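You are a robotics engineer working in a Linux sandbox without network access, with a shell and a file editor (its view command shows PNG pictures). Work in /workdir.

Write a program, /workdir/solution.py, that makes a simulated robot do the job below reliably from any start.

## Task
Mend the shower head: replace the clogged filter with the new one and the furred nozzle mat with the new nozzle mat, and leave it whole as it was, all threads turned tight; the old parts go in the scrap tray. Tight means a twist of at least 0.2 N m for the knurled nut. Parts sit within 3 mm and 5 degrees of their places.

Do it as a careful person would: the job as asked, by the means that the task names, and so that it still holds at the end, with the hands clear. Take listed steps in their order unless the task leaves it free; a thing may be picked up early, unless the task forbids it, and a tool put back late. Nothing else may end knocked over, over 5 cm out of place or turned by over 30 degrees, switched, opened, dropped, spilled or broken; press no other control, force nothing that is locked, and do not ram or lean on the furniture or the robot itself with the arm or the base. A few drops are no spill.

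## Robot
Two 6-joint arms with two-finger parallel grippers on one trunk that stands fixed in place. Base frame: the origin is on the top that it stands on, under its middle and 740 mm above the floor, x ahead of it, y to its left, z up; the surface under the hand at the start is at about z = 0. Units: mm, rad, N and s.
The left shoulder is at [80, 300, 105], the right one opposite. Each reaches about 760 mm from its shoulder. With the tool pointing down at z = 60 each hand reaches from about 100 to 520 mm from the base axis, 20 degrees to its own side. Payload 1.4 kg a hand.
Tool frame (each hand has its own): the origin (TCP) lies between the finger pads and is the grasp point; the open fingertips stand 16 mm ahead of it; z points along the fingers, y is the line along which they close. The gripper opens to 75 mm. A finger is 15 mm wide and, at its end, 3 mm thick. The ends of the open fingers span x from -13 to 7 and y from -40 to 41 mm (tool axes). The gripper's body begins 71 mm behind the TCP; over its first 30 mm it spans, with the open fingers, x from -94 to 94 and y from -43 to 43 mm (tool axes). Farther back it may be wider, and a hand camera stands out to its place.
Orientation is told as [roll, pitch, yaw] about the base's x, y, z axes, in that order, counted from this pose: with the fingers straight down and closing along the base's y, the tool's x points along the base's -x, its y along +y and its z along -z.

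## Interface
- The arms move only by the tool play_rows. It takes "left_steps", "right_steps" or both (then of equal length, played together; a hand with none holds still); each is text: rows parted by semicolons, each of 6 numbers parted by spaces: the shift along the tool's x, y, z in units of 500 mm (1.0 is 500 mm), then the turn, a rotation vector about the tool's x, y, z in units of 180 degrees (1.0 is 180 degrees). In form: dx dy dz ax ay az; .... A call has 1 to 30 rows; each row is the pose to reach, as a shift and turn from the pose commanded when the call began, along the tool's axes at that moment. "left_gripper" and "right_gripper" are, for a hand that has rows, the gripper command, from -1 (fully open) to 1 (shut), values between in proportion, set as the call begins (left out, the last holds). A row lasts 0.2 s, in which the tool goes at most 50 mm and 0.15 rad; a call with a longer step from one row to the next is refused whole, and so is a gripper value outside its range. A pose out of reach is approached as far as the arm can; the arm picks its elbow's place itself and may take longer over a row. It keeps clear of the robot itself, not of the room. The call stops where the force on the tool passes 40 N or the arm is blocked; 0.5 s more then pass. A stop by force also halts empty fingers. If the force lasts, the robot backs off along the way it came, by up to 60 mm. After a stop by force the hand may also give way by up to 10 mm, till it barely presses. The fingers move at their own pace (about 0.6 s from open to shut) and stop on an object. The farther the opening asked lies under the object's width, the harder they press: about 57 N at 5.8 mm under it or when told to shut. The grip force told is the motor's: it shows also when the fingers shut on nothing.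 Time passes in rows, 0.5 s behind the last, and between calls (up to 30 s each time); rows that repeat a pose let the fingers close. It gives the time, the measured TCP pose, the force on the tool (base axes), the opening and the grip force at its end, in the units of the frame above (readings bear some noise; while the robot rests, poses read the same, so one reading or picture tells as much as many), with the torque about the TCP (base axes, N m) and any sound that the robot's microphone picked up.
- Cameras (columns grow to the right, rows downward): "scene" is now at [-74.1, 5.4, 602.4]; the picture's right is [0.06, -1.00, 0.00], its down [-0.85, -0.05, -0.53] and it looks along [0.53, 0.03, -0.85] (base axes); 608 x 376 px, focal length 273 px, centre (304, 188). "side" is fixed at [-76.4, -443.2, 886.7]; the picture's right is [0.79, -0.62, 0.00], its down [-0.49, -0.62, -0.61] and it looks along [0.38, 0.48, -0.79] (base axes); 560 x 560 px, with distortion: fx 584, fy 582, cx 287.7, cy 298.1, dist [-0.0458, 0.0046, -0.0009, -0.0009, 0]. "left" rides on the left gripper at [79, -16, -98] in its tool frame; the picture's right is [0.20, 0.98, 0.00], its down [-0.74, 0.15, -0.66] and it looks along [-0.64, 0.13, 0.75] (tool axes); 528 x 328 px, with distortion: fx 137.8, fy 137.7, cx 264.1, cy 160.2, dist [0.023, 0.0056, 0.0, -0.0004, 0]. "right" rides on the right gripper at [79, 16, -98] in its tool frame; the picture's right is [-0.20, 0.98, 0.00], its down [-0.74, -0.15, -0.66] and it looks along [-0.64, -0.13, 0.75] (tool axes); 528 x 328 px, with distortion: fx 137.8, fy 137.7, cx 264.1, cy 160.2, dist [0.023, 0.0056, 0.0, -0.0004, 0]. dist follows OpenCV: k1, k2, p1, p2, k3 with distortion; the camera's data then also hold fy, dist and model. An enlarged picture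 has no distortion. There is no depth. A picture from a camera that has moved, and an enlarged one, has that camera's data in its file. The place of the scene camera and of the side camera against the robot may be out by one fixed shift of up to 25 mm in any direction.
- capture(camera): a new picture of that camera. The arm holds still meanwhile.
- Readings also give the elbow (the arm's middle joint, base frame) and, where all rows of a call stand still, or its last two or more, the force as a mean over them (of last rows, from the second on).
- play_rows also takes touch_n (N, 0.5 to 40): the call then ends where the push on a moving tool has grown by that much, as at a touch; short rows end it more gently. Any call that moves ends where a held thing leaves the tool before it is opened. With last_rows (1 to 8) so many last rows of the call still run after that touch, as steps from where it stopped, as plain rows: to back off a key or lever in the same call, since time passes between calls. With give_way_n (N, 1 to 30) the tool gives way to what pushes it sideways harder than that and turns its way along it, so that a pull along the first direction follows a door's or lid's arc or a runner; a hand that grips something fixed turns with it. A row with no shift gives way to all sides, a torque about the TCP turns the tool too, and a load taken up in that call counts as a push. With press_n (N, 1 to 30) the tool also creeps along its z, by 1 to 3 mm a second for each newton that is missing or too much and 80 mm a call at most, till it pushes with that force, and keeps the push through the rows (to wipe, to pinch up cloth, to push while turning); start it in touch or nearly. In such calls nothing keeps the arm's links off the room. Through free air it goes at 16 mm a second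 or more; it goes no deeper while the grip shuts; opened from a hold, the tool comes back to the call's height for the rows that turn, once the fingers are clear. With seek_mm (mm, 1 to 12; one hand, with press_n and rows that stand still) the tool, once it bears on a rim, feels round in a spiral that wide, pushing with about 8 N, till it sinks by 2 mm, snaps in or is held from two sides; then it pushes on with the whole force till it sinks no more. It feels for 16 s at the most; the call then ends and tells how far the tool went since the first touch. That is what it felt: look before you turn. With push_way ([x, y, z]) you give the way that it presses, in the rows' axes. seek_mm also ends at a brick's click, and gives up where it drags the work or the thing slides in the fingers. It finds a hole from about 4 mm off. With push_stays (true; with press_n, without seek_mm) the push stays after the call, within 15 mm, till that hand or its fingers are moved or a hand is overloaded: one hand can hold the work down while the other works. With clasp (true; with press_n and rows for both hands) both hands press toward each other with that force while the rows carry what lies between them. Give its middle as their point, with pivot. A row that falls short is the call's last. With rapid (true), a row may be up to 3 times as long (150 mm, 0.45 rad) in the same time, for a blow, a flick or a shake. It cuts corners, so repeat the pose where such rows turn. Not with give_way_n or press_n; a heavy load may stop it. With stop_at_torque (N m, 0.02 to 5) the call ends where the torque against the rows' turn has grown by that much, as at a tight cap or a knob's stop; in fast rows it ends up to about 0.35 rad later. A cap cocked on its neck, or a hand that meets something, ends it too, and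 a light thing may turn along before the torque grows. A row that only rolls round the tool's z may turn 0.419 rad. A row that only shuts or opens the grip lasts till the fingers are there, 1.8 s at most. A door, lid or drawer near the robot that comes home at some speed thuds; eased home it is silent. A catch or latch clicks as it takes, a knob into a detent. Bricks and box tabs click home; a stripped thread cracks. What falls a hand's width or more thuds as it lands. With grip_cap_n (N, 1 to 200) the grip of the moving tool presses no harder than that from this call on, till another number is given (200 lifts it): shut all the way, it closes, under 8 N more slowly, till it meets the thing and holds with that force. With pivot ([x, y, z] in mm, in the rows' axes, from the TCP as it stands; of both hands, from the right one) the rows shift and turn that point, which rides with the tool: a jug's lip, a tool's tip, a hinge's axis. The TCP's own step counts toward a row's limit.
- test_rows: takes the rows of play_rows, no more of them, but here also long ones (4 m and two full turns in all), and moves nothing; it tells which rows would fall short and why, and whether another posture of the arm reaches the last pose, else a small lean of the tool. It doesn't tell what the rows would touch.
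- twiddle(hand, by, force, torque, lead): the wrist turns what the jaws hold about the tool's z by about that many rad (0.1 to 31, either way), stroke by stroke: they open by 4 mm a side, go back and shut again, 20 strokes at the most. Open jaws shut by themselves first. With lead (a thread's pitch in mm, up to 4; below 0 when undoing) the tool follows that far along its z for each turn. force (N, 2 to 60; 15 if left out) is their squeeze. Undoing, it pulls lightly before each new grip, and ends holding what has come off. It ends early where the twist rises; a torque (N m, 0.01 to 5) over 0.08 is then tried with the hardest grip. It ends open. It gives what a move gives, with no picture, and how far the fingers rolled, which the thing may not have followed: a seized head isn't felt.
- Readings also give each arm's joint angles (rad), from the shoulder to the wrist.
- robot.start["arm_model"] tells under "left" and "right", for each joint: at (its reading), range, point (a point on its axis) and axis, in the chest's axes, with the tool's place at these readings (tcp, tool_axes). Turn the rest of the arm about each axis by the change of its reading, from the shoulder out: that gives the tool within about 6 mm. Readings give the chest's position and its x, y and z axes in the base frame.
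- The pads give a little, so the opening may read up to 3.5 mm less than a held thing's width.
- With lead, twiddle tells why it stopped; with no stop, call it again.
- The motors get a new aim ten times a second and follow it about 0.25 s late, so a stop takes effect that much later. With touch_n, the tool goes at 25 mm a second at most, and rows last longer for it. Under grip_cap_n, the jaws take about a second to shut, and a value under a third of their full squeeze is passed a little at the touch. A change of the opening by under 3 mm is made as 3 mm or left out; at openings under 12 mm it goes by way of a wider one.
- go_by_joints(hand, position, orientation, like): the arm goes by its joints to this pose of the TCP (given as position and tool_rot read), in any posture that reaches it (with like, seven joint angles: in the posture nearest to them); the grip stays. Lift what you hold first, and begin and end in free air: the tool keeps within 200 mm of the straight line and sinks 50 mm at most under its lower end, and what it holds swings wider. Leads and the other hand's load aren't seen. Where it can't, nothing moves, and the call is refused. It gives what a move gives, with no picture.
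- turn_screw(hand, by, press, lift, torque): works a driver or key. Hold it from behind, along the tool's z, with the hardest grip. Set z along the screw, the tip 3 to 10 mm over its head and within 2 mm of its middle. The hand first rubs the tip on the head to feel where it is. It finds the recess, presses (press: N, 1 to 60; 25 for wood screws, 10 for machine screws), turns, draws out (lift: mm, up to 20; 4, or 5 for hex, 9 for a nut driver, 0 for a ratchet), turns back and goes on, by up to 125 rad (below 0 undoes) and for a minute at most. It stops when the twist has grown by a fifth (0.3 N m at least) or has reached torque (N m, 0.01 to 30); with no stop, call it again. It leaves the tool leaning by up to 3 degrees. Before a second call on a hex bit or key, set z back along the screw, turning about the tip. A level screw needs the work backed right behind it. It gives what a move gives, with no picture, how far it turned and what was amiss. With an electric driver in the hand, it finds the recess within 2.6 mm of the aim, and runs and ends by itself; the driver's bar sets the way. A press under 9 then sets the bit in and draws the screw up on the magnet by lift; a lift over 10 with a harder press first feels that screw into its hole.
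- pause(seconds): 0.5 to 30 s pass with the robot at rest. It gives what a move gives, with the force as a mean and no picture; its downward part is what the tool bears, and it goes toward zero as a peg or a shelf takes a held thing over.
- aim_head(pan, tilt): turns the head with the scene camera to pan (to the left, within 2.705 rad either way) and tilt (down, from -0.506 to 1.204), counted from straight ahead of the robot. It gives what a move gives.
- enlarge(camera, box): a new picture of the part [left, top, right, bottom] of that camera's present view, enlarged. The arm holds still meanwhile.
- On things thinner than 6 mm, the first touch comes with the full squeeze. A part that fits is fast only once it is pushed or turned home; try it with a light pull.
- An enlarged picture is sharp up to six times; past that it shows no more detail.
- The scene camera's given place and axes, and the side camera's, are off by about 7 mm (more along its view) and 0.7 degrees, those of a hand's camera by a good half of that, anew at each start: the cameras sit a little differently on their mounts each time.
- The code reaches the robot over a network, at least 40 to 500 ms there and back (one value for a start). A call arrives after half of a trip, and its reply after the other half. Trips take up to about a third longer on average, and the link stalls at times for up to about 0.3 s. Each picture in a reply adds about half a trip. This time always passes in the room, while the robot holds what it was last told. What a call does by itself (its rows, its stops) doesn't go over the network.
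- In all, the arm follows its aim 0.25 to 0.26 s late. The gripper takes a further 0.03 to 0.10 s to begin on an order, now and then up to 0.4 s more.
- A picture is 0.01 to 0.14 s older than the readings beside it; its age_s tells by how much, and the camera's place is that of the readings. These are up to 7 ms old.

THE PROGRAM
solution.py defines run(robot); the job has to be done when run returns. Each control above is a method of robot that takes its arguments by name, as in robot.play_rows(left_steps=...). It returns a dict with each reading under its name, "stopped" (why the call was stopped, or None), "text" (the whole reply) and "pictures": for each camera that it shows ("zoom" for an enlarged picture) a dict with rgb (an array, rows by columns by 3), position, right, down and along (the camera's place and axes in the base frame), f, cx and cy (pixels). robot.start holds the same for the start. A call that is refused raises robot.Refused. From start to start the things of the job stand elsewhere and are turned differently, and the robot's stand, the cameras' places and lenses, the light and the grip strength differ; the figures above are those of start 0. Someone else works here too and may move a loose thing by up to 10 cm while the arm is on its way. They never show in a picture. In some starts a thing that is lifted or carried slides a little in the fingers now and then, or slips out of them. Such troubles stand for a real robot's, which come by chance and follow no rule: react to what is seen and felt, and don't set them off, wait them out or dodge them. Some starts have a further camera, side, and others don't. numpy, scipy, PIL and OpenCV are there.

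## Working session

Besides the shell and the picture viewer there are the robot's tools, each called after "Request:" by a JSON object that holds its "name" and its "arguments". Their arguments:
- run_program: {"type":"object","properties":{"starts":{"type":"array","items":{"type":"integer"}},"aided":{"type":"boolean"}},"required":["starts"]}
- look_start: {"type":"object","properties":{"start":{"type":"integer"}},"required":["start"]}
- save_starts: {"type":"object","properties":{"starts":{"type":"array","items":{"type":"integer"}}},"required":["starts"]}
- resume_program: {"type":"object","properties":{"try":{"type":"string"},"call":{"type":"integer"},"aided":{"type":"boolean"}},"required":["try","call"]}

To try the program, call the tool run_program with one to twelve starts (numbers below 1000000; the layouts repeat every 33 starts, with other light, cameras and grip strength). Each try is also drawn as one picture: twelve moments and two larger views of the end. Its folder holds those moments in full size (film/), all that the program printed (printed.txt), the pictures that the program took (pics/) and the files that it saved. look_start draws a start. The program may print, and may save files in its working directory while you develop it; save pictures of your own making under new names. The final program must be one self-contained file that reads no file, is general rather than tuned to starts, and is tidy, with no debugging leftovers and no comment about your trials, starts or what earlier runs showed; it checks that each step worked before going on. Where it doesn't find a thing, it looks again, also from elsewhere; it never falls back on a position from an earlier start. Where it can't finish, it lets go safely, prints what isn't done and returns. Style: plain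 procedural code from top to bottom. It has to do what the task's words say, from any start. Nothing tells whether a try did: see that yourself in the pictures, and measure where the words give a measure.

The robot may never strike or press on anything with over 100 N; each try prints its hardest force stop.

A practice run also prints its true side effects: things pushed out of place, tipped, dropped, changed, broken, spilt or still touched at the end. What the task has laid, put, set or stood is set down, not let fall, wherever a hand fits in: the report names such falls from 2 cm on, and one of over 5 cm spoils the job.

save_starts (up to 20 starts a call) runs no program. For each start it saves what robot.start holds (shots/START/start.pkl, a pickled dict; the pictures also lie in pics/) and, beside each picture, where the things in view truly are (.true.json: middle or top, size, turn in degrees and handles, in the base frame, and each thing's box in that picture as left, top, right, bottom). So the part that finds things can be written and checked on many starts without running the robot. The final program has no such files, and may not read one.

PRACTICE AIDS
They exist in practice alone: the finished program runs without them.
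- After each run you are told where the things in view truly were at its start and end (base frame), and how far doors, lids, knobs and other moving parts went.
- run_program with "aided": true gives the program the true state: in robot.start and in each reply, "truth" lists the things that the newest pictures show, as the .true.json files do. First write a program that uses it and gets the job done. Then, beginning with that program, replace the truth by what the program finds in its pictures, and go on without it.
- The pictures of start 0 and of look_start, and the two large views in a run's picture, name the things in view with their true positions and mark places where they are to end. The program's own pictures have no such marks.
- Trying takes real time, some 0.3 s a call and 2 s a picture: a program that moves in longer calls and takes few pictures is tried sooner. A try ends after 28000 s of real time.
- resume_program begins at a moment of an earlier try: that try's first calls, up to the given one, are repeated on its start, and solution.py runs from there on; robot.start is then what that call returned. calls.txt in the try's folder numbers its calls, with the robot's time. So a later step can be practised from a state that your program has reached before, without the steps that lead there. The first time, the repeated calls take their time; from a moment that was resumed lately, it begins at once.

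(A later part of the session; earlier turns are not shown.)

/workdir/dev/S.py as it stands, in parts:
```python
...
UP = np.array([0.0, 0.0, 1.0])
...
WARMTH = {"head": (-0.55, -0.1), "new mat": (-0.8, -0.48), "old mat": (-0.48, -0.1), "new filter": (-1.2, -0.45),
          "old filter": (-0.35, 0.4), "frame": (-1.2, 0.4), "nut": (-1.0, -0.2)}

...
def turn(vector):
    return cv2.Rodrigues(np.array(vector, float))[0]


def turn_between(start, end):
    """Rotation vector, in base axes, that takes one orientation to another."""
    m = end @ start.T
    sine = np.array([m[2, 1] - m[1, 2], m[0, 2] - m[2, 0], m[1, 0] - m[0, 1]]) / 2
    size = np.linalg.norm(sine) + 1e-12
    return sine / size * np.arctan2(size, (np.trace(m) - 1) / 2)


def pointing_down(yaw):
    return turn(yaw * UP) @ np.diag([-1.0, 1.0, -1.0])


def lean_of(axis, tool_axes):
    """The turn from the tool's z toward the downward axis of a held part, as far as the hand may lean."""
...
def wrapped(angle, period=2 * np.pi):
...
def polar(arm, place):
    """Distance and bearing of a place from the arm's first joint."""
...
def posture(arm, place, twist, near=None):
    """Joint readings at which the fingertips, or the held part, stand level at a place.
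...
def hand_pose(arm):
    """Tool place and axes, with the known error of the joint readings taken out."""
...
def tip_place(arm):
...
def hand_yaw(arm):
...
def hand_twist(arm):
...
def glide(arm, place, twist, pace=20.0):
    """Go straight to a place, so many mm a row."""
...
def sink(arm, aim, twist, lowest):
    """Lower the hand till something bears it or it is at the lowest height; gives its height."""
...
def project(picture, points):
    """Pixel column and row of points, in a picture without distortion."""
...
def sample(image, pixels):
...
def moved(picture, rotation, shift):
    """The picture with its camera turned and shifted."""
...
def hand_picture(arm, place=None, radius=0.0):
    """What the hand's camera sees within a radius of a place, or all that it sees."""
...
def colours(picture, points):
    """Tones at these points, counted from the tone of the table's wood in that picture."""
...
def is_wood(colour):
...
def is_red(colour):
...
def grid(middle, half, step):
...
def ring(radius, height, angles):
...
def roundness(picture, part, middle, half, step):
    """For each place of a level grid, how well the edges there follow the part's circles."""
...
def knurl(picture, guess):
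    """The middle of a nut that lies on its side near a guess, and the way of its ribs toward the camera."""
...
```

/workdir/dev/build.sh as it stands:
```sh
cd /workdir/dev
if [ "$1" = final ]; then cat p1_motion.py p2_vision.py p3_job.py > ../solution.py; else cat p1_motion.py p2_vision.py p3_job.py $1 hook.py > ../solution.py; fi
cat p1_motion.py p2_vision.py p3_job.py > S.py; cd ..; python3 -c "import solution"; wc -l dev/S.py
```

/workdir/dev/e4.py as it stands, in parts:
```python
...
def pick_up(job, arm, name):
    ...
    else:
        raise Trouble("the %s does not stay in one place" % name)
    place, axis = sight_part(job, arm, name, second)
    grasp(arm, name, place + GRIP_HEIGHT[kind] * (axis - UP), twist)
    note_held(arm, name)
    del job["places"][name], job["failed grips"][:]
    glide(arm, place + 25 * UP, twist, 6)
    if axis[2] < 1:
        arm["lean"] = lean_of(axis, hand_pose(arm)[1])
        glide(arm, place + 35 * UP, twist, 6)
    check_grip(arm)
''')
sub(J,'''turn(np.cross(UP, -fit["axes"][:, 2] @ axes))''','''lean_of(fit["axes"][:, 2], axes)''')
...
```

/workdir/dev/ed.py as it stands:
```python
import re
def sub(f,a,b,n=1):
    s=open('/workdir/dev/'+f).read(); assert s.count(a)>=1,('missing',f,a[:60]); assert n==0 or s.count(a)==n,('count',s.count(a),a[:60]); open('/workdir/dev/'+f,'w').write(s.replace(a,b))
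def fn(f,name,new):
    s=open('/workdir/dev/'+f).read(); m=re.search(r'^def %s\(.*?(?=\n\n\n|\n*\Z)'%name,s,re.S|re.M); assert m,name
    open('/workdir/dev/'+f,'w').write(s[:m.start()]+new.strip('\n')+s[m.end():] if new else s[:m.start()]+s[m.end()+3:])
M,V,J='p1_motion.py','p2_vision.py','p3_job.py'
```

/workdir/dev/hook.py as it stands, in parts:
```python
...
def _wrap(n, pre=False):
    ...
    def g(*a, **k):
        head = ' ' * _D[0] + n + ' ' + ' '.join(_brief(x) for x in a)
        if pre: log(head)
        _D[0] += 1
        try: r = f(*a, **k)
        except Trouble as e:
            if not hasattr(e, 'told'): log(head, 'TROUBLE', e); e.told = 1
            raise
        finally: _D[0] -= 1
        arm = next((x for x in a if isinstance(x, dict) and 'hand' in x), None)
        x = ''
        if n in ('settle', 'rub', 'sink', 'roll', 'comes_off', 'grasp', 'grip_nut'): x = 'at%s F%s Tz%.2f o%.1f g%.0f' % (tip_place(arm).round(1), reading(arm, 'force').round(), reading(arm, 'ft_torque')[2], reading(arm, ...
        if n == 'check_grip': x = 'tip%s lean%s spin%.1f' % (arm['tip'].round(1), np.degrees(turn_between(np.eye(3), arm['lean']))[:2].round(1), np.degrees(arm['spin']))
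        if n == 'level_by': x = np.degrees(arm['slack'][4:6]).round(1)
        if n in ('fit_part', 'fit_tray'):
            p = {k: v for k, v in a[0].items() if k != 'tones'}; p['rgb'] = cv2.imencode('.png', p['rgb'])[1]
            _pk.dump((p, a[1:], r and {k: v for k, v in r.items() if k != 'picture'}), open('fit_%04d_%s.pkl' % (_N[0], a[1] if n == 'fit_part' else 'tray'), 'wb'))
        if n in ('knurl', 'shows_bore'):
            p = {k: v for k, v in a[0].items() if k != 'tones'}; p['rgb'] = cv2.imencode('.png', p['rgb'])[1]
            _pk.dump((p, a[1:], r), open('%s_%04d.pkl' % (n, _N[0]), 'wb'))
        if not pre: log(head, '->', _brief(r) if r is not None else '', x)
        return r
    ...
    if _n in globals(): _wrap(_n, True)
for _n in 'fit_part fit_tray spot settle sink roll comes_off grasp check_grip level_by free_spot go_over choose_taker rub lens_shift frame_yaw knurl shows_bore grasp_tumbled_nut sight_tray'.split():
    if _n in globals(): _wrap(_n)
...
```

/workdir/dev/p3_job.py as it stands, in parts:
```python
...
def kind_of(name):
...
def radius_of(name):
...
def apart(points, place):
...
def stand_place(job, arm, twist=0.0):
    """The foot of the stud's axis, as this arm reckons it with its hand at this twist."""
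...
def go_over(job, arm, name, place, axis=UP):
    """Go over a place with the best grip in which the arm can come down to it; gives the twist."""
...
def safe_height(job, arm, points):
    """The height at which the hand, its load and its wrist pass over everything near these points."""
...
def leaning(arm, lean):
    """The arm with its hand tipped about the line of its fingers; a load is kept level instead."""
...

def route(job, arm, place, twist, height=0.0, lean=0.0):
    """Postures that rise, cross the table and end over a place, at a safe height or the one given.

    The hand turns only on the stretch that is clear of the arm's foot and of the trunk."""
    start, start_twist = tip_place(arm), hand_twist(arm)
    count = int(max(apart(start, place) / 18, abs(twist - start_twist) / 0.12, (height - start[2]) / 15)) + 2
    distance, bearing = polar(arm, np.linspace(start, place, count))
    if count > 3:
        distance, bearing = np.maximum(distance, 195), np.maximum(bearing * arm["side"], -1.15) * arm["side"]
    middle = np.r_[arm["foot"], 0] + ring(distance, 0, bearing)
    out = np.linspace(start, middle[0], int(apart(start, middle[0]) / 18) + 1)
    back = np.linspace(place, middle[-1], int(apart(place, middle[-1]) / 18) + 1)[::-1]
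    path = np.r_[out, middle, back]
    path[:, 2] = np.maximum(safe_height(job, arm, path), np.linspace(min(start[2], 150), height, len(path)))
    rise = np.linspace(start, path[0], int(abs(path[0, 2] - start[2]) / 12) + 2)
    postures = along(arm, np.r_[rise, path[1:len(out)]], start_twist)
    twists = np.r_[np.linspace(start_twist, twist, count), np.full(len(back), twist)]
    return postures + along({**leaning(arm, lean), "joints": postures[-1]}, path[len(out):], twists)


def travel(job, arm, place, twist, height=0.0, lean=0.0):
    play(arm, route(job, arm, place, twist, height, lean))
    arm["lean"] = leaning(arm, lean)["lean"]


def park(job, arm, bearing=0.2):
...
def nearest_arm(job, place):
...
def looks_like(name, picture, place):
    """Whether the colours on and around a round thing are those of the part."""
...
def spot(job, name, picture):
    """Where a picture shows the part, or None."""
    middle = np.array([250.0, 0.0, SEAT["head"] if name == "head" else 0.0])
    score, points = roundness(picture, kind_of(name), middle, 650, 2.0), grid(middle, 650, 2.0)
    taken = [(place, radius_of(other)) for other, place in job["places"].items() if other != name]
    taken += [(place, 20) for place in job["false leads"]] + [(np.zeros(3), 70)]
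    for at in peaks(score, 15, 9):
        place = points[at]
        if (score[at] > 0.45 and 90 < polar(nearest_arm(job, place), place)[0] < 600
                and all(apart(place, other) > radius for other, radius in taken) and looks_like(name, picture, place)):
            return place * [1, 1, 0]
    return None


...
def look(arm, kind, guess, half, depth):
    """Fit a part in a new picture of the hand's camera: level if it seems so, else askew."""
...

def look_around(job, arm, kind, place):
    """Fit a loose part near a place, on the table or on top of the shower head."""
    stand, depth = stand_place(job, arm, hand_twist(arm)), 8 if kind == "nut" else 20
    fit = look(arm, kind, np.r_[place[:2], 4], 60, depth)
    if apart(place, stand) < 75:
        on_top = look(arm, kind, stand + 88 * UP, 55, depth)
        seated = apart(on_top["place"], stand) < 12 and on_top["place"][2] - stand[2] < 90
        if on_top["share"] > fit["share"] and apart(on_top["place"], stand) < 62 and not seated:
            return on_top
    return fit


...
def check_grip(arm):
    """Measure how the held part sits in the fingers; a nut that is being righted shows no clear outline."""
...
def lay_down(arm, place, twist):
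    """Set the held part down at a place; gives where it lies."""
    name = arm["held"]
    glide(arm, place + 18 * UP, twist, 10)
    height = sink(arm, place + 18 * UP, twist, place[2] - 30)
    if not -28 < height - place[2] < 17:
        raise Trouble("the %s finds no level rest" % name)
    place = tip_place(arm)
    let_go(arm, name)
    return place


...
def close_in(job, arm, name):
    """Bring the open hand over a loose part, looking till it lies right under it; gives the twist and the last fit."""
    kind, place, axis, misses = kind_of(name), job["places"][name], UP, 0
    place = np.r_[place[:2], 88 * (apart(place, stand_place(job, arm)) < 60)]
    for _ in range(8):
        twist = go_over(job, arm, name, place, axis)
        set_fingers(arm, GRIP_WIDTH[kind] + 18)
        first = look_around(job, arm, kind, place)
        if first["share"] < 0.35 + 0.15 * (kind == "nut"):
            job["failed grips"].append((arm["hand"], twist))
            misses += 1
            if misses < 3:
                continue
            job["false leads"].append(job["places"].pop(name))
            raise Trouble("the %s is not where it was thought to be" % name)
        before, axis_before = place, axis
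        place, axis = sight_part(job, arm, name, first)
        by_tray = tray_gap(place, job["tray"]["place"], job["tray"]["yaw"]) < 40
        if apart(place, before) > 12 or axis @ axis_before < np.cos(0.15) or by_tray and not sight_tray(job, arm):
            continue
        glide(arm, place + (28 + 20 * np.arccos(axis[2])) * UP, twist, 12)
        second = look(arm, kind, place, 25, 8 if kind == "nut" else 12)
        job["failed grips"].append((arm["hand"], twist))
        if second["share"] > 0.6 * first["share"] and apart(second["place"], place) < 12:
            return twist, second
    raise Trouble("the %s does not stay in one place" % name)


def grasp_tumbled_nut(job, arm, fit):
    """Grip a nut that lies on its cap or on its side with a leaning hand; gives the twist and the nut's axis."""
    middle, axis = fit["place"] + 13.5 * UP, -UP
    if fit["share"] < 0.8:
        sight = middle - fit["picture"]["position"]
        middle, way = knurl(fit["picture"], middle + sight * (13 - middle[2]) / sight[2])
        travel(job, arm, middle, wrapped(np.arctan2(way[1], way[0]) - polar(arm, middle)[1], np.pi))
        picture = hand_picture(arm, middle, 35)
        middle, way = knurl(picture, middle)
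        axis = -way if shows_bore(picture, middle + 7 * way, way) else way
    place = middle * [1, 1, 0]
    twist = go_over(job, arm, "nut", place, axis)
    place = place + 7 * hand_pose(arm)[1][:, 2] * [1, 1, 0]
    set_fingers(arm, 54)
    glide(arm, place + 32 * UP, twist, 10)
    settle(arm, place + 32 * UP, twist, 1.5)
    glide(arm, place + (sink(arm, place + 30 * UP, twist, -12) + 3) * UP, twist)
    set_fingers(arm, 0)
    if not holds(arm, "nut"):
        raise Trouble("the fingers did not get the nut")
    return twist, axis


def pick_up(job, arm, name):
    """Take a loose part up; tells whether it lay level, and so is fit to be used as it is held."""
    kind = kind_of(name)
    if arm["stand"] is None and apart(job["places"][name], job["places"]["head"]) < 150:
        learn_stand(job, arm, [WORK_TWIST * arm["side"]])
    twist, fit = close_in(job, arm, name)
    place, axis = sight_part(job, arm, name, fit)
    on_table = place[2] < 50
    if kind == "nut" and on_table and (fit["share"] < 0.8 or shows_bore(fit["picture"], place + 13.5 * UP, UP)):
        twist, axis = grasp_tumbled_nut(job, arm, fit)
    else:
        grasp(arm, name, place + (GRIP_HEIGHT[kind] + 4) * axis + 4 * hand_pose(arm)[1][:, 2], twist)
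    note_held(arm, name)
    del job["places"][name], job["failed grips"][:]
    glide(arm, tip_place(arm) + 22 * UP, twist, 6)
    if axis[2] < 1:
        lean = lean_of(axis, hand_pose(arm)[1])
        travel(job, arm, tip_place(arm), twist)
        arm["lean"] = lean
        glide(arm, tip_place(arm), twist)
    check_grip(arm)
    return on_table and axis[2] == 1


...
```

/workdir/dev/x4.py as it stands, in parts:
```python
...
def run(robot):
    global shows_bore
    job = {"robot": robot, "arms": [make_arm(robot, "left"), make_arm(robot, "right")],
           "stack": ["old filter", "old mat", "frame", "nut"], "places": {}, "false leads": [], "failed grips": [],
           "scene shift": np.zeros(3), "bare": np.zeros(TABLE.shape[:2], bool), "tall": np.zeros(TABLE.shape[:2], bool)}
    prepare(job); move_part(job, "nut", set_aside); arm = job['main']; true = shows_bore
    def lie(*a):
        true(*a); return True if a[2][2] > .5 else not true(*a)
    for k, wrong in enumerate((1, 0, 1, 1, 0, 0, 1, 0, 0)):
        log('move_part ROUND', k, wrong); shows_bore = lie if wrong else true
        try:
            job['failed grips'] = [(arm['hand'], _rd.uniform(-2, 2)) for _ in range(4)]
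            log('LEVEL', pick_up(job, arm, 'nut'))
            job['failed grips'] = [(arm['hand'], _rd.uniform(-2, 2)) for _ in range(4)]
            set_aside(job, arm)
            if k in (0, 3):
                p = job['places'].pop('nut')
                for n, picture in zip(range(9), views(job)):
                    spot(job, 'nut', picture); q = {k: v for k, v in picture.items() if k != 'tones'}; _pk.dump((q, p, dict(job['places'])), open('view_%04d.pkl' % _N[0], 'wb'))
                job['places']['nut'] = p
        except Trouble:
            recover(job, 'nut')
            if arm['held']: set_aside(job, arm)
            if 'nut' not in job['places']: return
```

```bash
cd /workdir/dev && cat > e7.py <<'E'
from ed import *
fn(V,'knurl','''
# ---------------------------------------------------------------- a nut that has tumbled

def glint(picture, middle, half, step):
    """For each place of a level grid, how much it looks like a lone small piece of bright metal."""
    colour = colours(picture, grid(middle + 18 * UP, half + 30, step))
    metal = (colour[..., 0] > -0.2) & (colour[..., 1] > -1.0) & (colour[..., 1] < -0.25)
    distance = np.abs(grid(0, 30, step) @ [1, 1j, 0])
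    inner, outer = distance < 10, (distance > 21) & (distance < 30)
    return (fftconvolve(metal, inner / inner.sum(), "valid")
            - fftconvolve(~(is_wood(colour) | is_red(colour)), 1.5 * outer / outer.sum(), "valid"))


def fit_lying_nut(picture, guess, half):
    """A nut on its side: the place on the table under it, and the way of its ribs toward the camera."""
    guess = guess * [1, 1, 0]
    score = glint(picture, guess, half, 1.0)
    points = grid(guess, half, 1.0)
    place = points.reshape(-1, 3)[score.argmax()]
    place = points[(score > score.max() - 0.15) & (np.linalg.norm(points - place, axis=-1) < 12)].mean(0)
    shade = sample(picture["tones"], project(picture, grid(place + 20 * UP, 9, 0.25)))[..., 0]
    fine = np.nan_to_num(shade - cv2.GaussianBlur(shade, (0, 0), 2))
    slope, box = np.gradient(fine, axis=1) + 1j * np.gradient(fine, axis=0), np.ones((5, 5)) / 25
    ribs = fftconvolve(slope ** 2, box, "same") / (fftconvolve(np.abs(slope) ** 2, box, "same") + 0.004 ** 2)
    way = ring(1, 0, np.angle(-ribs.sum()) / 2)
    way *= np.sign(way @ (picture["position"] - place))
    return dict(kind="lying nut", place=place, axes=np.eye(3), share=score.max(), picture=picture, way=way)
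''')
fn(V,'shows_bore','''
def shows_bore(picture, middle, normal, half):
    """Whether the nut's face with this normal, within half of this middle, is the one with the hole."""
    axes = turn(np.cross(UP, normal) * np.pi / 2)
    return roundness(moved(picture, axes.T, -middle @ axes), "bore", np.zeros(3), half, 0.4).max() > 0.5 + 0.15 * normal[2]
''')
fn(J,'look_around','''
def look_at_loose(arm, kind, guess, half):
    """Fit a loose part. The nut is sought in a thin layer only, as hubs look like it from another distance."""
    fit = look(arm, kind, guess, half, 8 if kind == "nut" else 4 * (half // 12))
    if kind == "nut" and fit["share"] < 0.8 and guess[2] < 50:
        lying = fit_lying_nut(fit["picture"], guess, half)
        if lying["share"] > 0.5:
            return lying
    return fit


def look_around(job, arm, kind, place):
    """Fit a loose part near a place, on the table or on top of the shower head."""
    stand = stand_place(job, arm, hand_twist(arm))
    fit = look_at_loose(arm, kind, np.r_[place[:2], 4], 60)
    if apart(place, stand) < 75:
        on_top = look_at_loose(arm, kind, stand + 88 * UP, 60)
        seated = apart(on_top["place"], stand) < 12 and on_top["place"][2] - stand[2] < 90
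        if on_top["share"] > fit["share"] and apart(on_top["place"], stand) < 62 and not seated:
            return on_top
    return fit
''')
sub(J,'second = look(arm, kind, place, 25, 8 if kind == "nut" else 12)','second = look_at_loose(arm, kind, place, 25)')
sub(J,'''    middle, axis = fit["place"] + 13.5 * UP, -UP
    if fit["share"] < 0.8:
        sight = middle - fit["picture"]["position"]
        middle, way = knurl(fit["picture"], middle + sight * (13 - middle[2]) / sight[2])
        travel(job, arm, middle, wrapped(np.arctan2(way[1], way[0]) - polar(arm, middle)[1], np.pi))
        picture = hand_picture(arm, middle, 35)
        middle, way = knurl(picture, middle)
        axis = -way if shows_bore(picture, middle + 7 * way, way) else way
    place = middle * [1, 1, 0]
''','''    place, axis = fit["place"] * [1, 1, 0], -UP
    if fit["kind"] == "lying nut":
        travel(job, arm, place, wrapped(np.arctan2(*fit["way"][1::-1]) - polar(arm, place)[1], np.pi))
        fit = fit_lying_nut(hand_picture(arm, place, 55), place, 20)
        place, way = fit["place"], fit["way"]
        axis = -way if shows_bore(fit["picture"], place + 13 * UP + 7 * way, way, 10) else way
''')
sub(J,'''    on_table = place[2] < 50
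    if kind == "nut" and on_table and (fit["share"] < 0.8 or shows_bore(fit["picture"], place + 13.5 * UP, UP)):''','''    clear = place[2] < 50 and (kind != "nut" or fit["share"] > 0.8)
    if fit["kind"] == "lying nut" or kind == "nut" and clear and shows_bore(fit["picture"], place + 13.5 * UP, UP, 1.5):''')
sub(J,'''        lean = lean_of(axis, hand_pose(arm)[1])
        travel(job, arm, tip_place(arm), twist)
        arm["lean"] = lean
        glide(arm, tip_place(arm), twist)
    check_grip(arm)
    return on_table and axis[2] == 1''','''        arm["lean"] = lean_of(axis, hand_pose(arm)[1])
        go_over(job, arm, name, place)
    check_grip(arm)
    return clear and axis[2] == 1''')
sub(J,'''    glide(arm, place + 18 * UP, twist, 10)
    height = sink(arm, place + 18 * UP, twist, place[2] - 30)
    if not -28 < height - place[2] < 17:''','''    start = place + (18 + 15 * abs(arm["lean"][0, 2])) * UP
    glide(arm, start, twist, 10)
    if not place[2] - 28 < sink(arm, start, twist, place[2] - 30) < start[2] - 1:''')
fn(J,'route','''
def route(job, arm, place, twist, height=0.0, lean=0.0):
    """Postures that rise, cross the table and end over a place, at a safe height or the one given.

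    The hand turns and leans only on the stretch that is clear of the arm's foot and of the trunk."""
    start, start_twist = tip_place(arm), hand_twist(arm)
    start_lean = hand_pose(arm)[1].T @ pointing_down(hand_yaw(arm))
    swing = turn_between(start_lean, leaning(arm, lean)["lean"])
    count = int(max(apart(start, place) / 18, np.linalg.norm([*swing, twist - start_twist]) / 0.12, (height - start[2]) / 15)) + 2
    distance, bearing = polar(arm, np.linspace(start, place, count))
    if apart(start, place) > 36 or abs(twist - start_twist) > 0.24:
        distance, bearing = np.maximum(distance, 195), np.maximum(bearing * arm["side"], -1.15) * arm["side"]
    middle = np.r_[arm["foot"], 0] + ring(distance, 0, bearing)
    out = np.linspace(start, middle[0], int(apart(start, middle[0]) / 18) + 1)
    back = np.linspace(place, middle[-1], int(apart(place, middle[-1]) / 18) + 1)[::-1]
    path = np.r_[out, middle, back]
    path[:, 2] = np.maximum(safe_height(job, arm, path), np.linspace(min(start[2], 150), height, len(path)))
    rise = np.linspace(start, path[0], int(abs(path[0, 2] - start[2]) / 12) + 1, endpoint=False)
    shares = np.r_[np.zeros(len(rise) + len(out)), np.linspace(0, 1, count), np.ones(len(back))]
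    postures = [arm["joints"]]
    for point, share in zip(np.r_[rise, path], shares):
        posed = {**arm, "lean": turn(share * swing) @ start_lean}
        postures.append(posture(posed, point, start_twist + share * (twist - start_twist), postures[-1]))
    return postures[1:]
''')
sub(J,'''    score, points = roundness(picture, kind_of(name), middle, 650, 2.0), grid(middle, 650, 2.0)
    taken = [(place, radius_of(other)) for other, place in job["places"].items() if other != name]''','''    score = glint(picture, middle, 650, 2.0) if name == "nut" else roundness(picture, kind_of(name), middle, 650, 2.0)
    points = grid(middle, 650, 2.0)
    taken = [(place, radius_of(other) + 12 * (name == "nut")) for other, place in job["places"].items() if other != name]''')
sub(J,'''        if (score[at] > 0.45 and 90 < polar(nearest_arm(job, place), place)[0] < 600
                and all(apart(place, other) > radius for other, radius in taken) and looks_like(name, picture, place)):
''','''        free = all(apart(place, other) > radius for other, radius in taken)
        alike = score[at] > 0.5 if name == "nut" else score[at] > 0.45 and looks_like(name, picture, place)
        if free and alike and 90 < polar(nearest_arm(job, place), place)[0] < 600:
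''')
sub(M,', "nut": (-1.0, -0.2)}','}')
sub('hook.py',"frame_yaw knurl","frame_yaw fit_lying_nut"); sub('hook.py',"('knurl',","('fit_lying_nut',")
sub('x4.py','if k in (0, 3):','if k in (3,):')
E
python3 e7.py; sh build.sh x4.py
```

```text
1448 dev/S.py
```

Request:
{"name": "run_program", "arguments": {"starts": [40,41,43], "aided": true}}

```text
start 40: the program ran to its end; ended at 791 s after 500 calls; force stops 0; side effects: none; picture: runs/027_start40/film.png
truly, at the start (base frame, mm): new filter middle [118.0, -54.0, 5.0], turned -20.0 degrees; new nozzle mat middle [120.0, 123.0, 8.0], turned 139.0 degrees; face frame middle [256.0, -42.0, 89.0], turned -89.0 degrees; knurled nut middle [256.0, -42.0, 105.0], turned -89.0 degrees; furred nozzle mat middle [256.0, -42.0, 85.0], turned -89.0 degrees; scrap tray top [326.0, -253.0, 4.0], turned -86.0 degrees; scrap tray middle [326.0, -253.0, 13.0], turned -86.0 degrees; shower head leaflet middle [596.0, -25.0, 133.0], turned -91.0 degrees
truly, at the end (base frame, mm): new filter middle [118.0, -54.0, 5.0], turned -20.0 degrees; new nozzle mat middle [120.0, 123.0, 8.0], turned 139.0 degrees; face frame middle [256.0, -42.0, 89.0], turned -89.0 degrees; knurled nut middle [237.0, -462.0, 8.0], turned 90.0 degrees; furred nozzle mat middle [256.0, -42.0, 85.0], turned -89.0 degrees; scrap tray top [326.0, -253.0, 4.0], turned -86.0 degrees; scrap tray middle [326.0, -253.0, 13.0], turned -86.0 degrees

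start 41: the program ran to its end; ended at 797 s after 533 calls; force stops 0; side effects: none; picture: runs/027_start41/film.png
truly, at the start (base frame, mm): new filter middle [118.0, -111.0, 5.0], turned 17.0 degrees; new nozzle mat middle [304.0, -139.0, 8.0], turned 125.0 degrees; face frame middle [186.0, 10.0, 89.0], turned 94.0 degrees; knurled nut middle [186.0, 10.0, 105.0], turned 94.0 degrees; furred nozzle mat middle [186.0, 10.0, 85.0], turned 94.0 degrees; scrap tray top [307.0, 192.0, 4.0], turned 119.0 degrees; scrap tray middle [307.0, 192.0, 13.0], turned 119.0 degrees
truly, at the end (base frame, mm): new filter middle [118.0, -111.0, 5.0], turned 17.0 degrees; new nozzle mat middle [304.0, -139.0, 8.0], turned 125.0 degrees; face frame middle [186.0, 10.0, 89.0], turned 94.0 degrees; knurled nut middle [210.0, 425.0, 8.0], turned 147.0 degrees; furred nozzle mat middle [186.0, 10.0, 85.0], turned 94.0 degrees; scrap tray top [307.0, 192.0, 4.0], turned 119.0 degrees; scrap tray middle [307.0, 192.0, 13.0], turned 119.0 degrees

start 43: the program ran to its end; ended at 639 s after 554 calls; force stops 0; side effects: none; picture: runs/027_start43/film.png
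truly, at the start (base frame, mm): new filter middle [100.0, -22.0, 5.0], turned 53.0 degrees; new nozzle mat middle [159.0, 171.0, 8.0], turned 5.0 degrees; face frame middle [272.0, -69.0, 89.0], turned -86.0 degrees; knurled nut middle [272.0, -69.0, 105.0], turned -86.0 degrees; furred nozzle mat middle [272.0, -69.0, 85.0], turned -86.0 degrees; scrap tray top [271.0, -295.0, 4.0], turned -106.0 degrees; scrap tray middle [271.0, -295.0, 13.0], turned -106.0 degrees; shower head leaflet middle [542.0, -32.0, 133.0], turned -101.0 degrees
truly, at the end (base frame, mm): new filter middle [100.0, -22.0, 5.0], turned 53.0 degrees; new nozzle mat middle [159.0, 171.0, 8.0], turned 5.0 degrees; face frame middle [272.0, -69.0, 89.0], turned -86.0 degrees; knurled nut middle [414.0, -429.0, 13.0], turned -30.0 degrees; furred nozzle mat middle [272.0, -69.0, 85.0], turned -86.0 degrees; scrap tray top [271.0, -295.0, 4.0], turned -106.0 degrees; scrap tray middle [271.0, -295.0, 13.0], turned -106.0 degrees; shower head leaflet middle [542.0, -32.0, 133.0], turned -101.0 degrees
```

```bash
cd /workdir/dev && ls && cat build.sh && wc -l p1_motion.py p2_vision.py p3_job.py && ls /workdir
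```

```text
S.py
__pycache__
bak1
build.sh
d1.py
d2.py
d3.py
dr.py
e1.py
e2.py
e3.py
e4.py
e5.py
e6.py
e7.py
ed.py
exp.py
hook.py
ident.py
kin.py
lay.py
lg.py
lib.py
mont.py
p1_motion.py
p2_vision.py
p3_job.py
pc.py
plot.py
sm.py
t1.py
t10.py
t11.py
t12.py
t13.py
t14.py
t15.py
t2.py
t20.py
t21.py
t22.py
t23.py
t24.py
t3.py
t30.py
t31.py
t32.py
t33.py
t34.py
t35.py
t36.py
t37.py
t38.py
t39.py
t4.py
t40.py
t5.py
t6.py
t7.py
t8.py
t9.py
vis.py
x1.py
x2.py
x3.py
x4.py
cd /workdir/dev
if [ "$1" = final ]; then cat p1_motion.py p2_vision.py p3_job.py > ../solution.py; else cat p1_motion.py p2_vision.py p3_job.py $1 hook.py > ../solution.py; fi
cat p1_motion.py p2_vision.py p3_job.py > S.py; cd ..; python3 -c "import solution"; wc -l dev/S.py
  281 p1_motion.py
  297 p2_vision.py
  870 p3_job.py
 1448 total
dev
pics
runs
shots
solution.py
start0
```

```bash
cd /workdir/dev && cat p1_motion.py
```

```text
"""Mend the shower head: swap its filter and nozzle mat, refit the frame, tighten the nut.

Lengths are in mm and angles in rad. The place of a part is the middle of its underside.
"""
import cv2
import numpy as np
from scipy.optimize import least_squares
from scipy.signal import fftconvolve

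UP = np.array([0.0, 0.0, 1.0])
FINGERTIPS = np.array([0.5, 0.0, 16.0])
SHAKE = 0.012 * np.array([1, 1, 0, 1, 2, 2, 2])
REACH = 470.0
CARRY_HEIGHT = 45.0
WORK_TWIST = 1.2
LEANS = (0.0, 0.2, -0.2, 0.4, -0.4)
MOST_LEAN = 0.62
STROKE = 1.5
# Points on one side of the hand: tool x, distance out from the finger's pad, height over the fingertips.
FINGER_OUTLINE = ((6, 3, 0), (-5, 3, 0), (8, 7, 20), (-24, 6, 20), (8, 12, 41), (-18, 12, 41), (-45, 8, 41),
                  (9, 20, 62), (-25, 18, 62), (-60, 14, 62), (10, 25, 76), (-35, 24, 76), (-75, 20, 76))
BODY_OUTLINE = ((-94, 43, 87), (-94, 0, 87), (-50, 43, 87), (94, 28, 95), (65, 28, 95), (94, 0, 95))

STUD_TOP, STUD_SHOULDER = 107.5, 97.0
PITCH = 1.25
TIGHT = 0.25
TRAY_HALF = np.array([100.0, 80.0])
TRAY_FLOOR, TRAY_RIM = 4.0, 25.0
ASKEW = [(tilt * np.cos(way), tilt * np.sin(way), 0) for tilt in np.arange(0.2, 1.1, 0.2) for way in np.arange(0, 6.2, 0.2 / tilt)]
NOZZLE_RINGS = ((26, 12), (35, 18), (44, 24))
# Clear edges of each thing: radius, and height over its underside.
CIRCLES = {
    "head": ((60, 6.5), (50, 6.5)),
    "frame": ((60, 6.5), (50, 6.5), (17.5, 16), (4.6, 16)),
    "mat": ((57, 3), (11.9, 15), (4.4, 15)),
    "filter": ((22, 10), (19, 10), (5.4, 10)),
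    "bowl": ((58, 10), (54, 10)),
    "nut": ((13.6, 13.5),),
    "bore": ((4.2, 0),),
}
SEAT = {"bowl": 68.0, "filter": 68.0, "mat": 78.0, "frame": 81.0, "head": 81.0, "nut": 97.0}
SEAT_PLAY = {"filter": 5.0, "mat": 4.0, "frame": 2.2}
GRIP_WIDTH = {"filter": 43.0, "mat": 23.0, "frame": 35.0, "nut": 26.5}
GRIP_HEIGHT = {"filter": 2.0, "mat": 5.5, "frame": 8.5, "nut": 2.5}
HOLE_HEIGHT = {"filter": 0.0, "mat": 0.0, "frame": 12.0, "nut": 0.0}
# Bounds on each thing's warmth of colour, counted from the table's.
WARMTH = {"head": (-0.55, -0.1), "new mat": (-0.8, -0.48), "old mat": (-0.48, -0.1), "new filter": (-1.2, -0.45),
          "old filter": (-0.35, 0.4), "frame": (-1.2, 0.4)}


class Trouble(Exception):
    """A step that could not be brought to its end."""


# ---------------------------------------------------------------- arm geometry

def turn(vector):
    return cv2.Rodrigues(np.array(vector, float))[0]


def turn_between(start, end):
    """Rotation vector, in base axes, that takes one orientation to another."""
    m = end @ start.T
    sine = np.array([m[2, 1] - m[1, 2], m[0, 2] - m[2, 0], m[1, 0] - m[0, 1]]) / 2
    size = np.linalg.norm(sine) + 1e-12
    return sine / size * np.arctan2(size, (np.trace(m) - 1) / 2)


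def pointing_down(yaw):
    return turn(yaw * UP) @ np.diag([-1.0, 1.0, -1.0])


def lean_of(axis, tool_axes):
    """The turn from the tool's z toward the downward axis of a held part, as far as the hand may lean."""
    down = -axis @ tool_axes
    way = np.arctan2(down[1], down[0])
    return turn(ring(min(np.arctan2(np.hypot(*down[:2]), down[2]), MOST_LEAN), 0, way + np.pi / 2))


def wrapped(angle, period=2 * np.pi):
    return (angle + period / 2) % period - period / 2


def polar(arm, place):
    """Distance and bearing of a place from the arm's first joint."""
    d = np.asarray(place)[..., :2] - arm["foot"]
    return np.hypot(d[..., 0], d[..., 1]), np.arctan2(d[..., 1], d[..., 0])


def chain(arm, joints):
    """Tool place, tool axes, joint axes and joint points for these joint angles."""
    model = arm["model"]
    rotation, shift, axes, points = np.eye(3), arm["chest"], [], []
    for axis, point, angle in zip(model["axis"], model["point"], joints - model["at"]):
        axes.append(rotation @ axis)
        points.append(rotation @ point + shift)
        step = turn(axis * angle)
        shift = shift + rotation @ (point - step @ point)
        rotation = rotation @ step
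    return rotation @ model["tcp"] + shift, rotation @ model["tool_axes"].T, np.array(axes), np.array(points)


def solve(arm, place, axes, tip, joints, low=-np.inf, high=np.inf):
    """Joint angles that put a tool point at a place; at a joint's limit the tool leans."""
    for _ in range(60):
        tcp, now, joint_axes, points = chain(arm, joints)
        at = tcp + now @ tip
        error = np.r_[place - at, 15 * turn_between(now, axes)]
        jacobian = np.r_[np.cross(joint_axes, at - points).T, 15 * joint_axes.T]
        for _ in range(2):
            step = np.linalg.solve(jacobian.T @ jacobian + np.eye(7), jacobian.T @ error)
            jacobian[:, (joints >= high) & (step > 0) | (joints <= low) & (step < 0)] = 0
        largest = np.abs(step).max()
        joints = np.clip(joints + step / max(1, largest / 0.3), low, high)
        if largest < 2e-5:
            break
    return joints


def posture(arm, place, twist, near=None):
    """Joint readings at which the fingertips, or the held part, stand level at a place.

    The twist is the hand's yaw counted from the arm's own bearing."""
    bearing = polar(arm, place)[1]
    if near is None:
        near = arm["model"]["at"] * [0, 1, 1, 1, 1, 1, 0] + [bearing, 0, 0, 0, 0, 0, -twist]
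    low, high = arm["model"]["range"].T + arm["slack"]
    margin = 0.03 * (high > low)
    axes = pointing_down(bearing + twist) @ arm["lean"].T
    return solve(arm, place, axes, arm["tip"], near + arm["slack"], low + margin, high - margin) - arm["slack"]


def read_pose(arm):
    roll, pitch, yaw = reading(arm, "tool_rot")
    axes = turn([0, 0, yaw]) @ turn([0, pitch, 0]) @ turn([roll, 0, 0]) @ pointing_down(0)
    return reading(arm, "position"), axes


def read_joints(arm):
    return solve(arm, *read_pose(arm), np.zeros(3), reading(arm, "joint angles"))


def hand_pose(arm):
    """Tool place and axes, with the known error of the joint readings taken out."""
    return chain(arm, read_joints(arm) + arm["slack"])[:2]


def tip_place(arm):
    tcp, axes = hand_pose(arm)
    return tcp + axes @ arm["tip"]


def hand_yaw(arm):
    axes = hand_pose(arm)[1]
    return np.arctan2(-axes[0, 1], axes[1, 1])


def hand_twist(arm):
    return wrapped(hand_yaw(arm) - polar(arm, tip_place(arm))[1])


# ---------------------------------------------------------------- moving

def make_arm(robot, hand):
    model = {key: np.array(value, float) for key, value in robot.start["arm_model"][hand].items()}
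    left, _, right = np.linalg.svd(model["tool_axes"])
    model["tool_axes"] = left @ right
    arm = dict(robot=robot, hand=hand, model=model, reply=robot.start, foot=model["point"][0, :2],
               chest=np.array(robot.start["chest position"]), slack=np.zeros(7), lens=np.zeros(3),
               side=np.sign(model["point"][0, 1]), tip=FINGERTIPS, lean=np.eye(3), spin=0.0,
               held=None, stand=None, parked=False)
    arm["aim"], arm["joints"] = read_pose(arm), read_joints(arm)
    tcp, axes = arm["aim"]
    arm["camera"] = moved(prepared(robot.start["pictures"][hand]), axes.T, -tcp @ axes)
    return arm


def reading(arm, name):
    return np.array(arm["reply"][arm["hand"] + "_" + name], float)


def rows_text(arm, poses):
    start, axes = arm["aim"]
    rows = [np.r_[(p - start) @ axes / 500, turn_between(axes, r) @ axes / np.pi] for p, r in poses]
    return ";".join(" ".join("%.7f" % v for v in row) for row in rows)


def in_reach(arm, postures):
    """Whether the arm can run through these postures without meeting the robot."""
    poses = [chain(arm, postures[int(k)])[:2] for k in np.linspace(0, len(postures) - 1, 30).round()]
    return "fall short" not in arm["robot"].test_rows(**{arm["hand"] + "_steps": rows_text(arm, poses)})["text"]


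def play(arm, postures, opening=None, **limits):
    """Run the arm through these postures, a row each, or more where the step is long."""
    poses, arm["parked"] = [arm["aim"]], False
    for joints in postures:
        (start, start_axes), (end, end_axes) = poses[-1], chain(arm, joints)[:2]
        swing = turn_between(start_axes, end_axes)
        count = int(max(np.linalg.norm(end - start) / 40, np.linalg.norm(swing) / 0.145)) + 1
        poses += [(start + (end - start) * k / count, turn(swing * k / count) @ start_axes)
                  for k in range(1, count + 1)]
    for first in range(1, len(poses), 30):
        batch = poses[first:first + 30]
        order = {arm["hand"] + "_steps": rows_text(arm, batch), **limits}
        if opening is not None:
            order[arm["hand"] + "_gripper"] = 1 - opening / 37.5
        reply = arm["reply"] = arm["robot"].play_rows(**order)
        arm["aim"], arm["joints"] = batch[-1], postures[-1]
        if reply["stopped"] or "out of reach" in reply["text"]:
            arm["aim"], arm["joints"] = read_pose(arm), read_joints(arm)
            raise Trouble("the %s arm came to a halt: %s" % (arm["hand"], reply["stopped"] or "out of reach"))


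def set_fingers(arm, opening):
    play(arm, [arm["joints"]] * 2, opening)


def along(arm, places, twists):
    """Postures for a run of places and twists."""
    postures = [arm["joints"]]
    for place, twist in zip(places, np.broadcast_to(twists, len(places))):
        postures.append(posture(arm, place, twist, postures[-1]))
    return postures[1:]


def shaken(joints, rows=8):
    """A dying shake about a posture: it leaves no joint stuck short of its aim."""
    return [joints + SHAKE * (-1) ** k * (1 - k / rows) for k in range(rows + 1)]


def glide(arm, place, twist, pace=20.0):
    """Go straight to a place, so many mm a row."""
    start, start_twist = tip_place(arm), hand_twist(arm)
    count = int(max(np.linalg.norm(place - start) / pace, abs(twist - start_twist) / 0.13)) + 2
    play(arm, along(arm, np.linspace(start, place, count)[1:], np.linspace(start_twist, twist, count)[1:]))


def settle(arm, place, twist, within=0.6):
    """Come to rest at a place near by. A lasting miss is put down to the aim and taken out of it."""
    joints, before = posture(arm, place, twist, arm["joints"]), np.inf
    for _ in range(4):
        play(arm, [joints] + shaken(joints))
        miss = place - tip_place(arm)
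        (aim, aim_axes), (tcp, axes) = arm["aim"], read_pose(arm)
        if np.linalg.norm(miss * [1, 1, 0.3]) < within:
            return
        if np.linalg.norm(miss) > max(4.5, 0.7 * before):
            raise Trouble("something is in the %s hand's way" % arm["hand"])
        before = np.linalg.norm(miss)
        share = 0.8 if before > 2.5 else 0.4
        arm["aim"] = aim + share * (tcp - aim), turn(share * turn_between(aim_axes, axes)) @ aim_axes


def sink(arm, aim, twist, lowest):
    """Lower the hand till something bears it or it is at the lowest height; gives its height."""
    height = tip_place(arm)[2]
    while height > lowest and aim[2] > lowest - 12:
        play(arm, along(arm, aim - np.outer([1, 2, 3], UP), twist))
        aim, before, height = aim - 3 * UP, height, tip_place(arm)[2]
        if before - height < 1 and height - aim[2] > 4.5 or height - aim[2] > 10:
            play(arm, along(arm, [np.r_[aim[:2], height - 1]], twist))
            break
    return height


def rub(arm, aim, twist):
    """Rub to and fro through a place, in one direction after another."""
    rows = np.arange(25)
    play(arm, along(arm, aim + ring(6 * np.sin(rows * np.pi / 2), 0, rows // 4 * 2.0), twist))


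def work_down(arm, aim, twist, lowest):
    """Lower the held part to below a height, rubbing it past each edge that it catches on; gives its height."""
    heights = [np.inf, np.inf]
    while True:
        heights.append(sink(arm, aim, twist, lowest - 7))
        if heights[-1] < lowest or heights[-3] - heights[-1] < 1.2:
            return heights[-1]
        rub(arm, np.r_[aim[:2], heights[-1] - 3], twist)
        aim = np.r_[aim[:2], tip_place(arm)[2] - 1]
```

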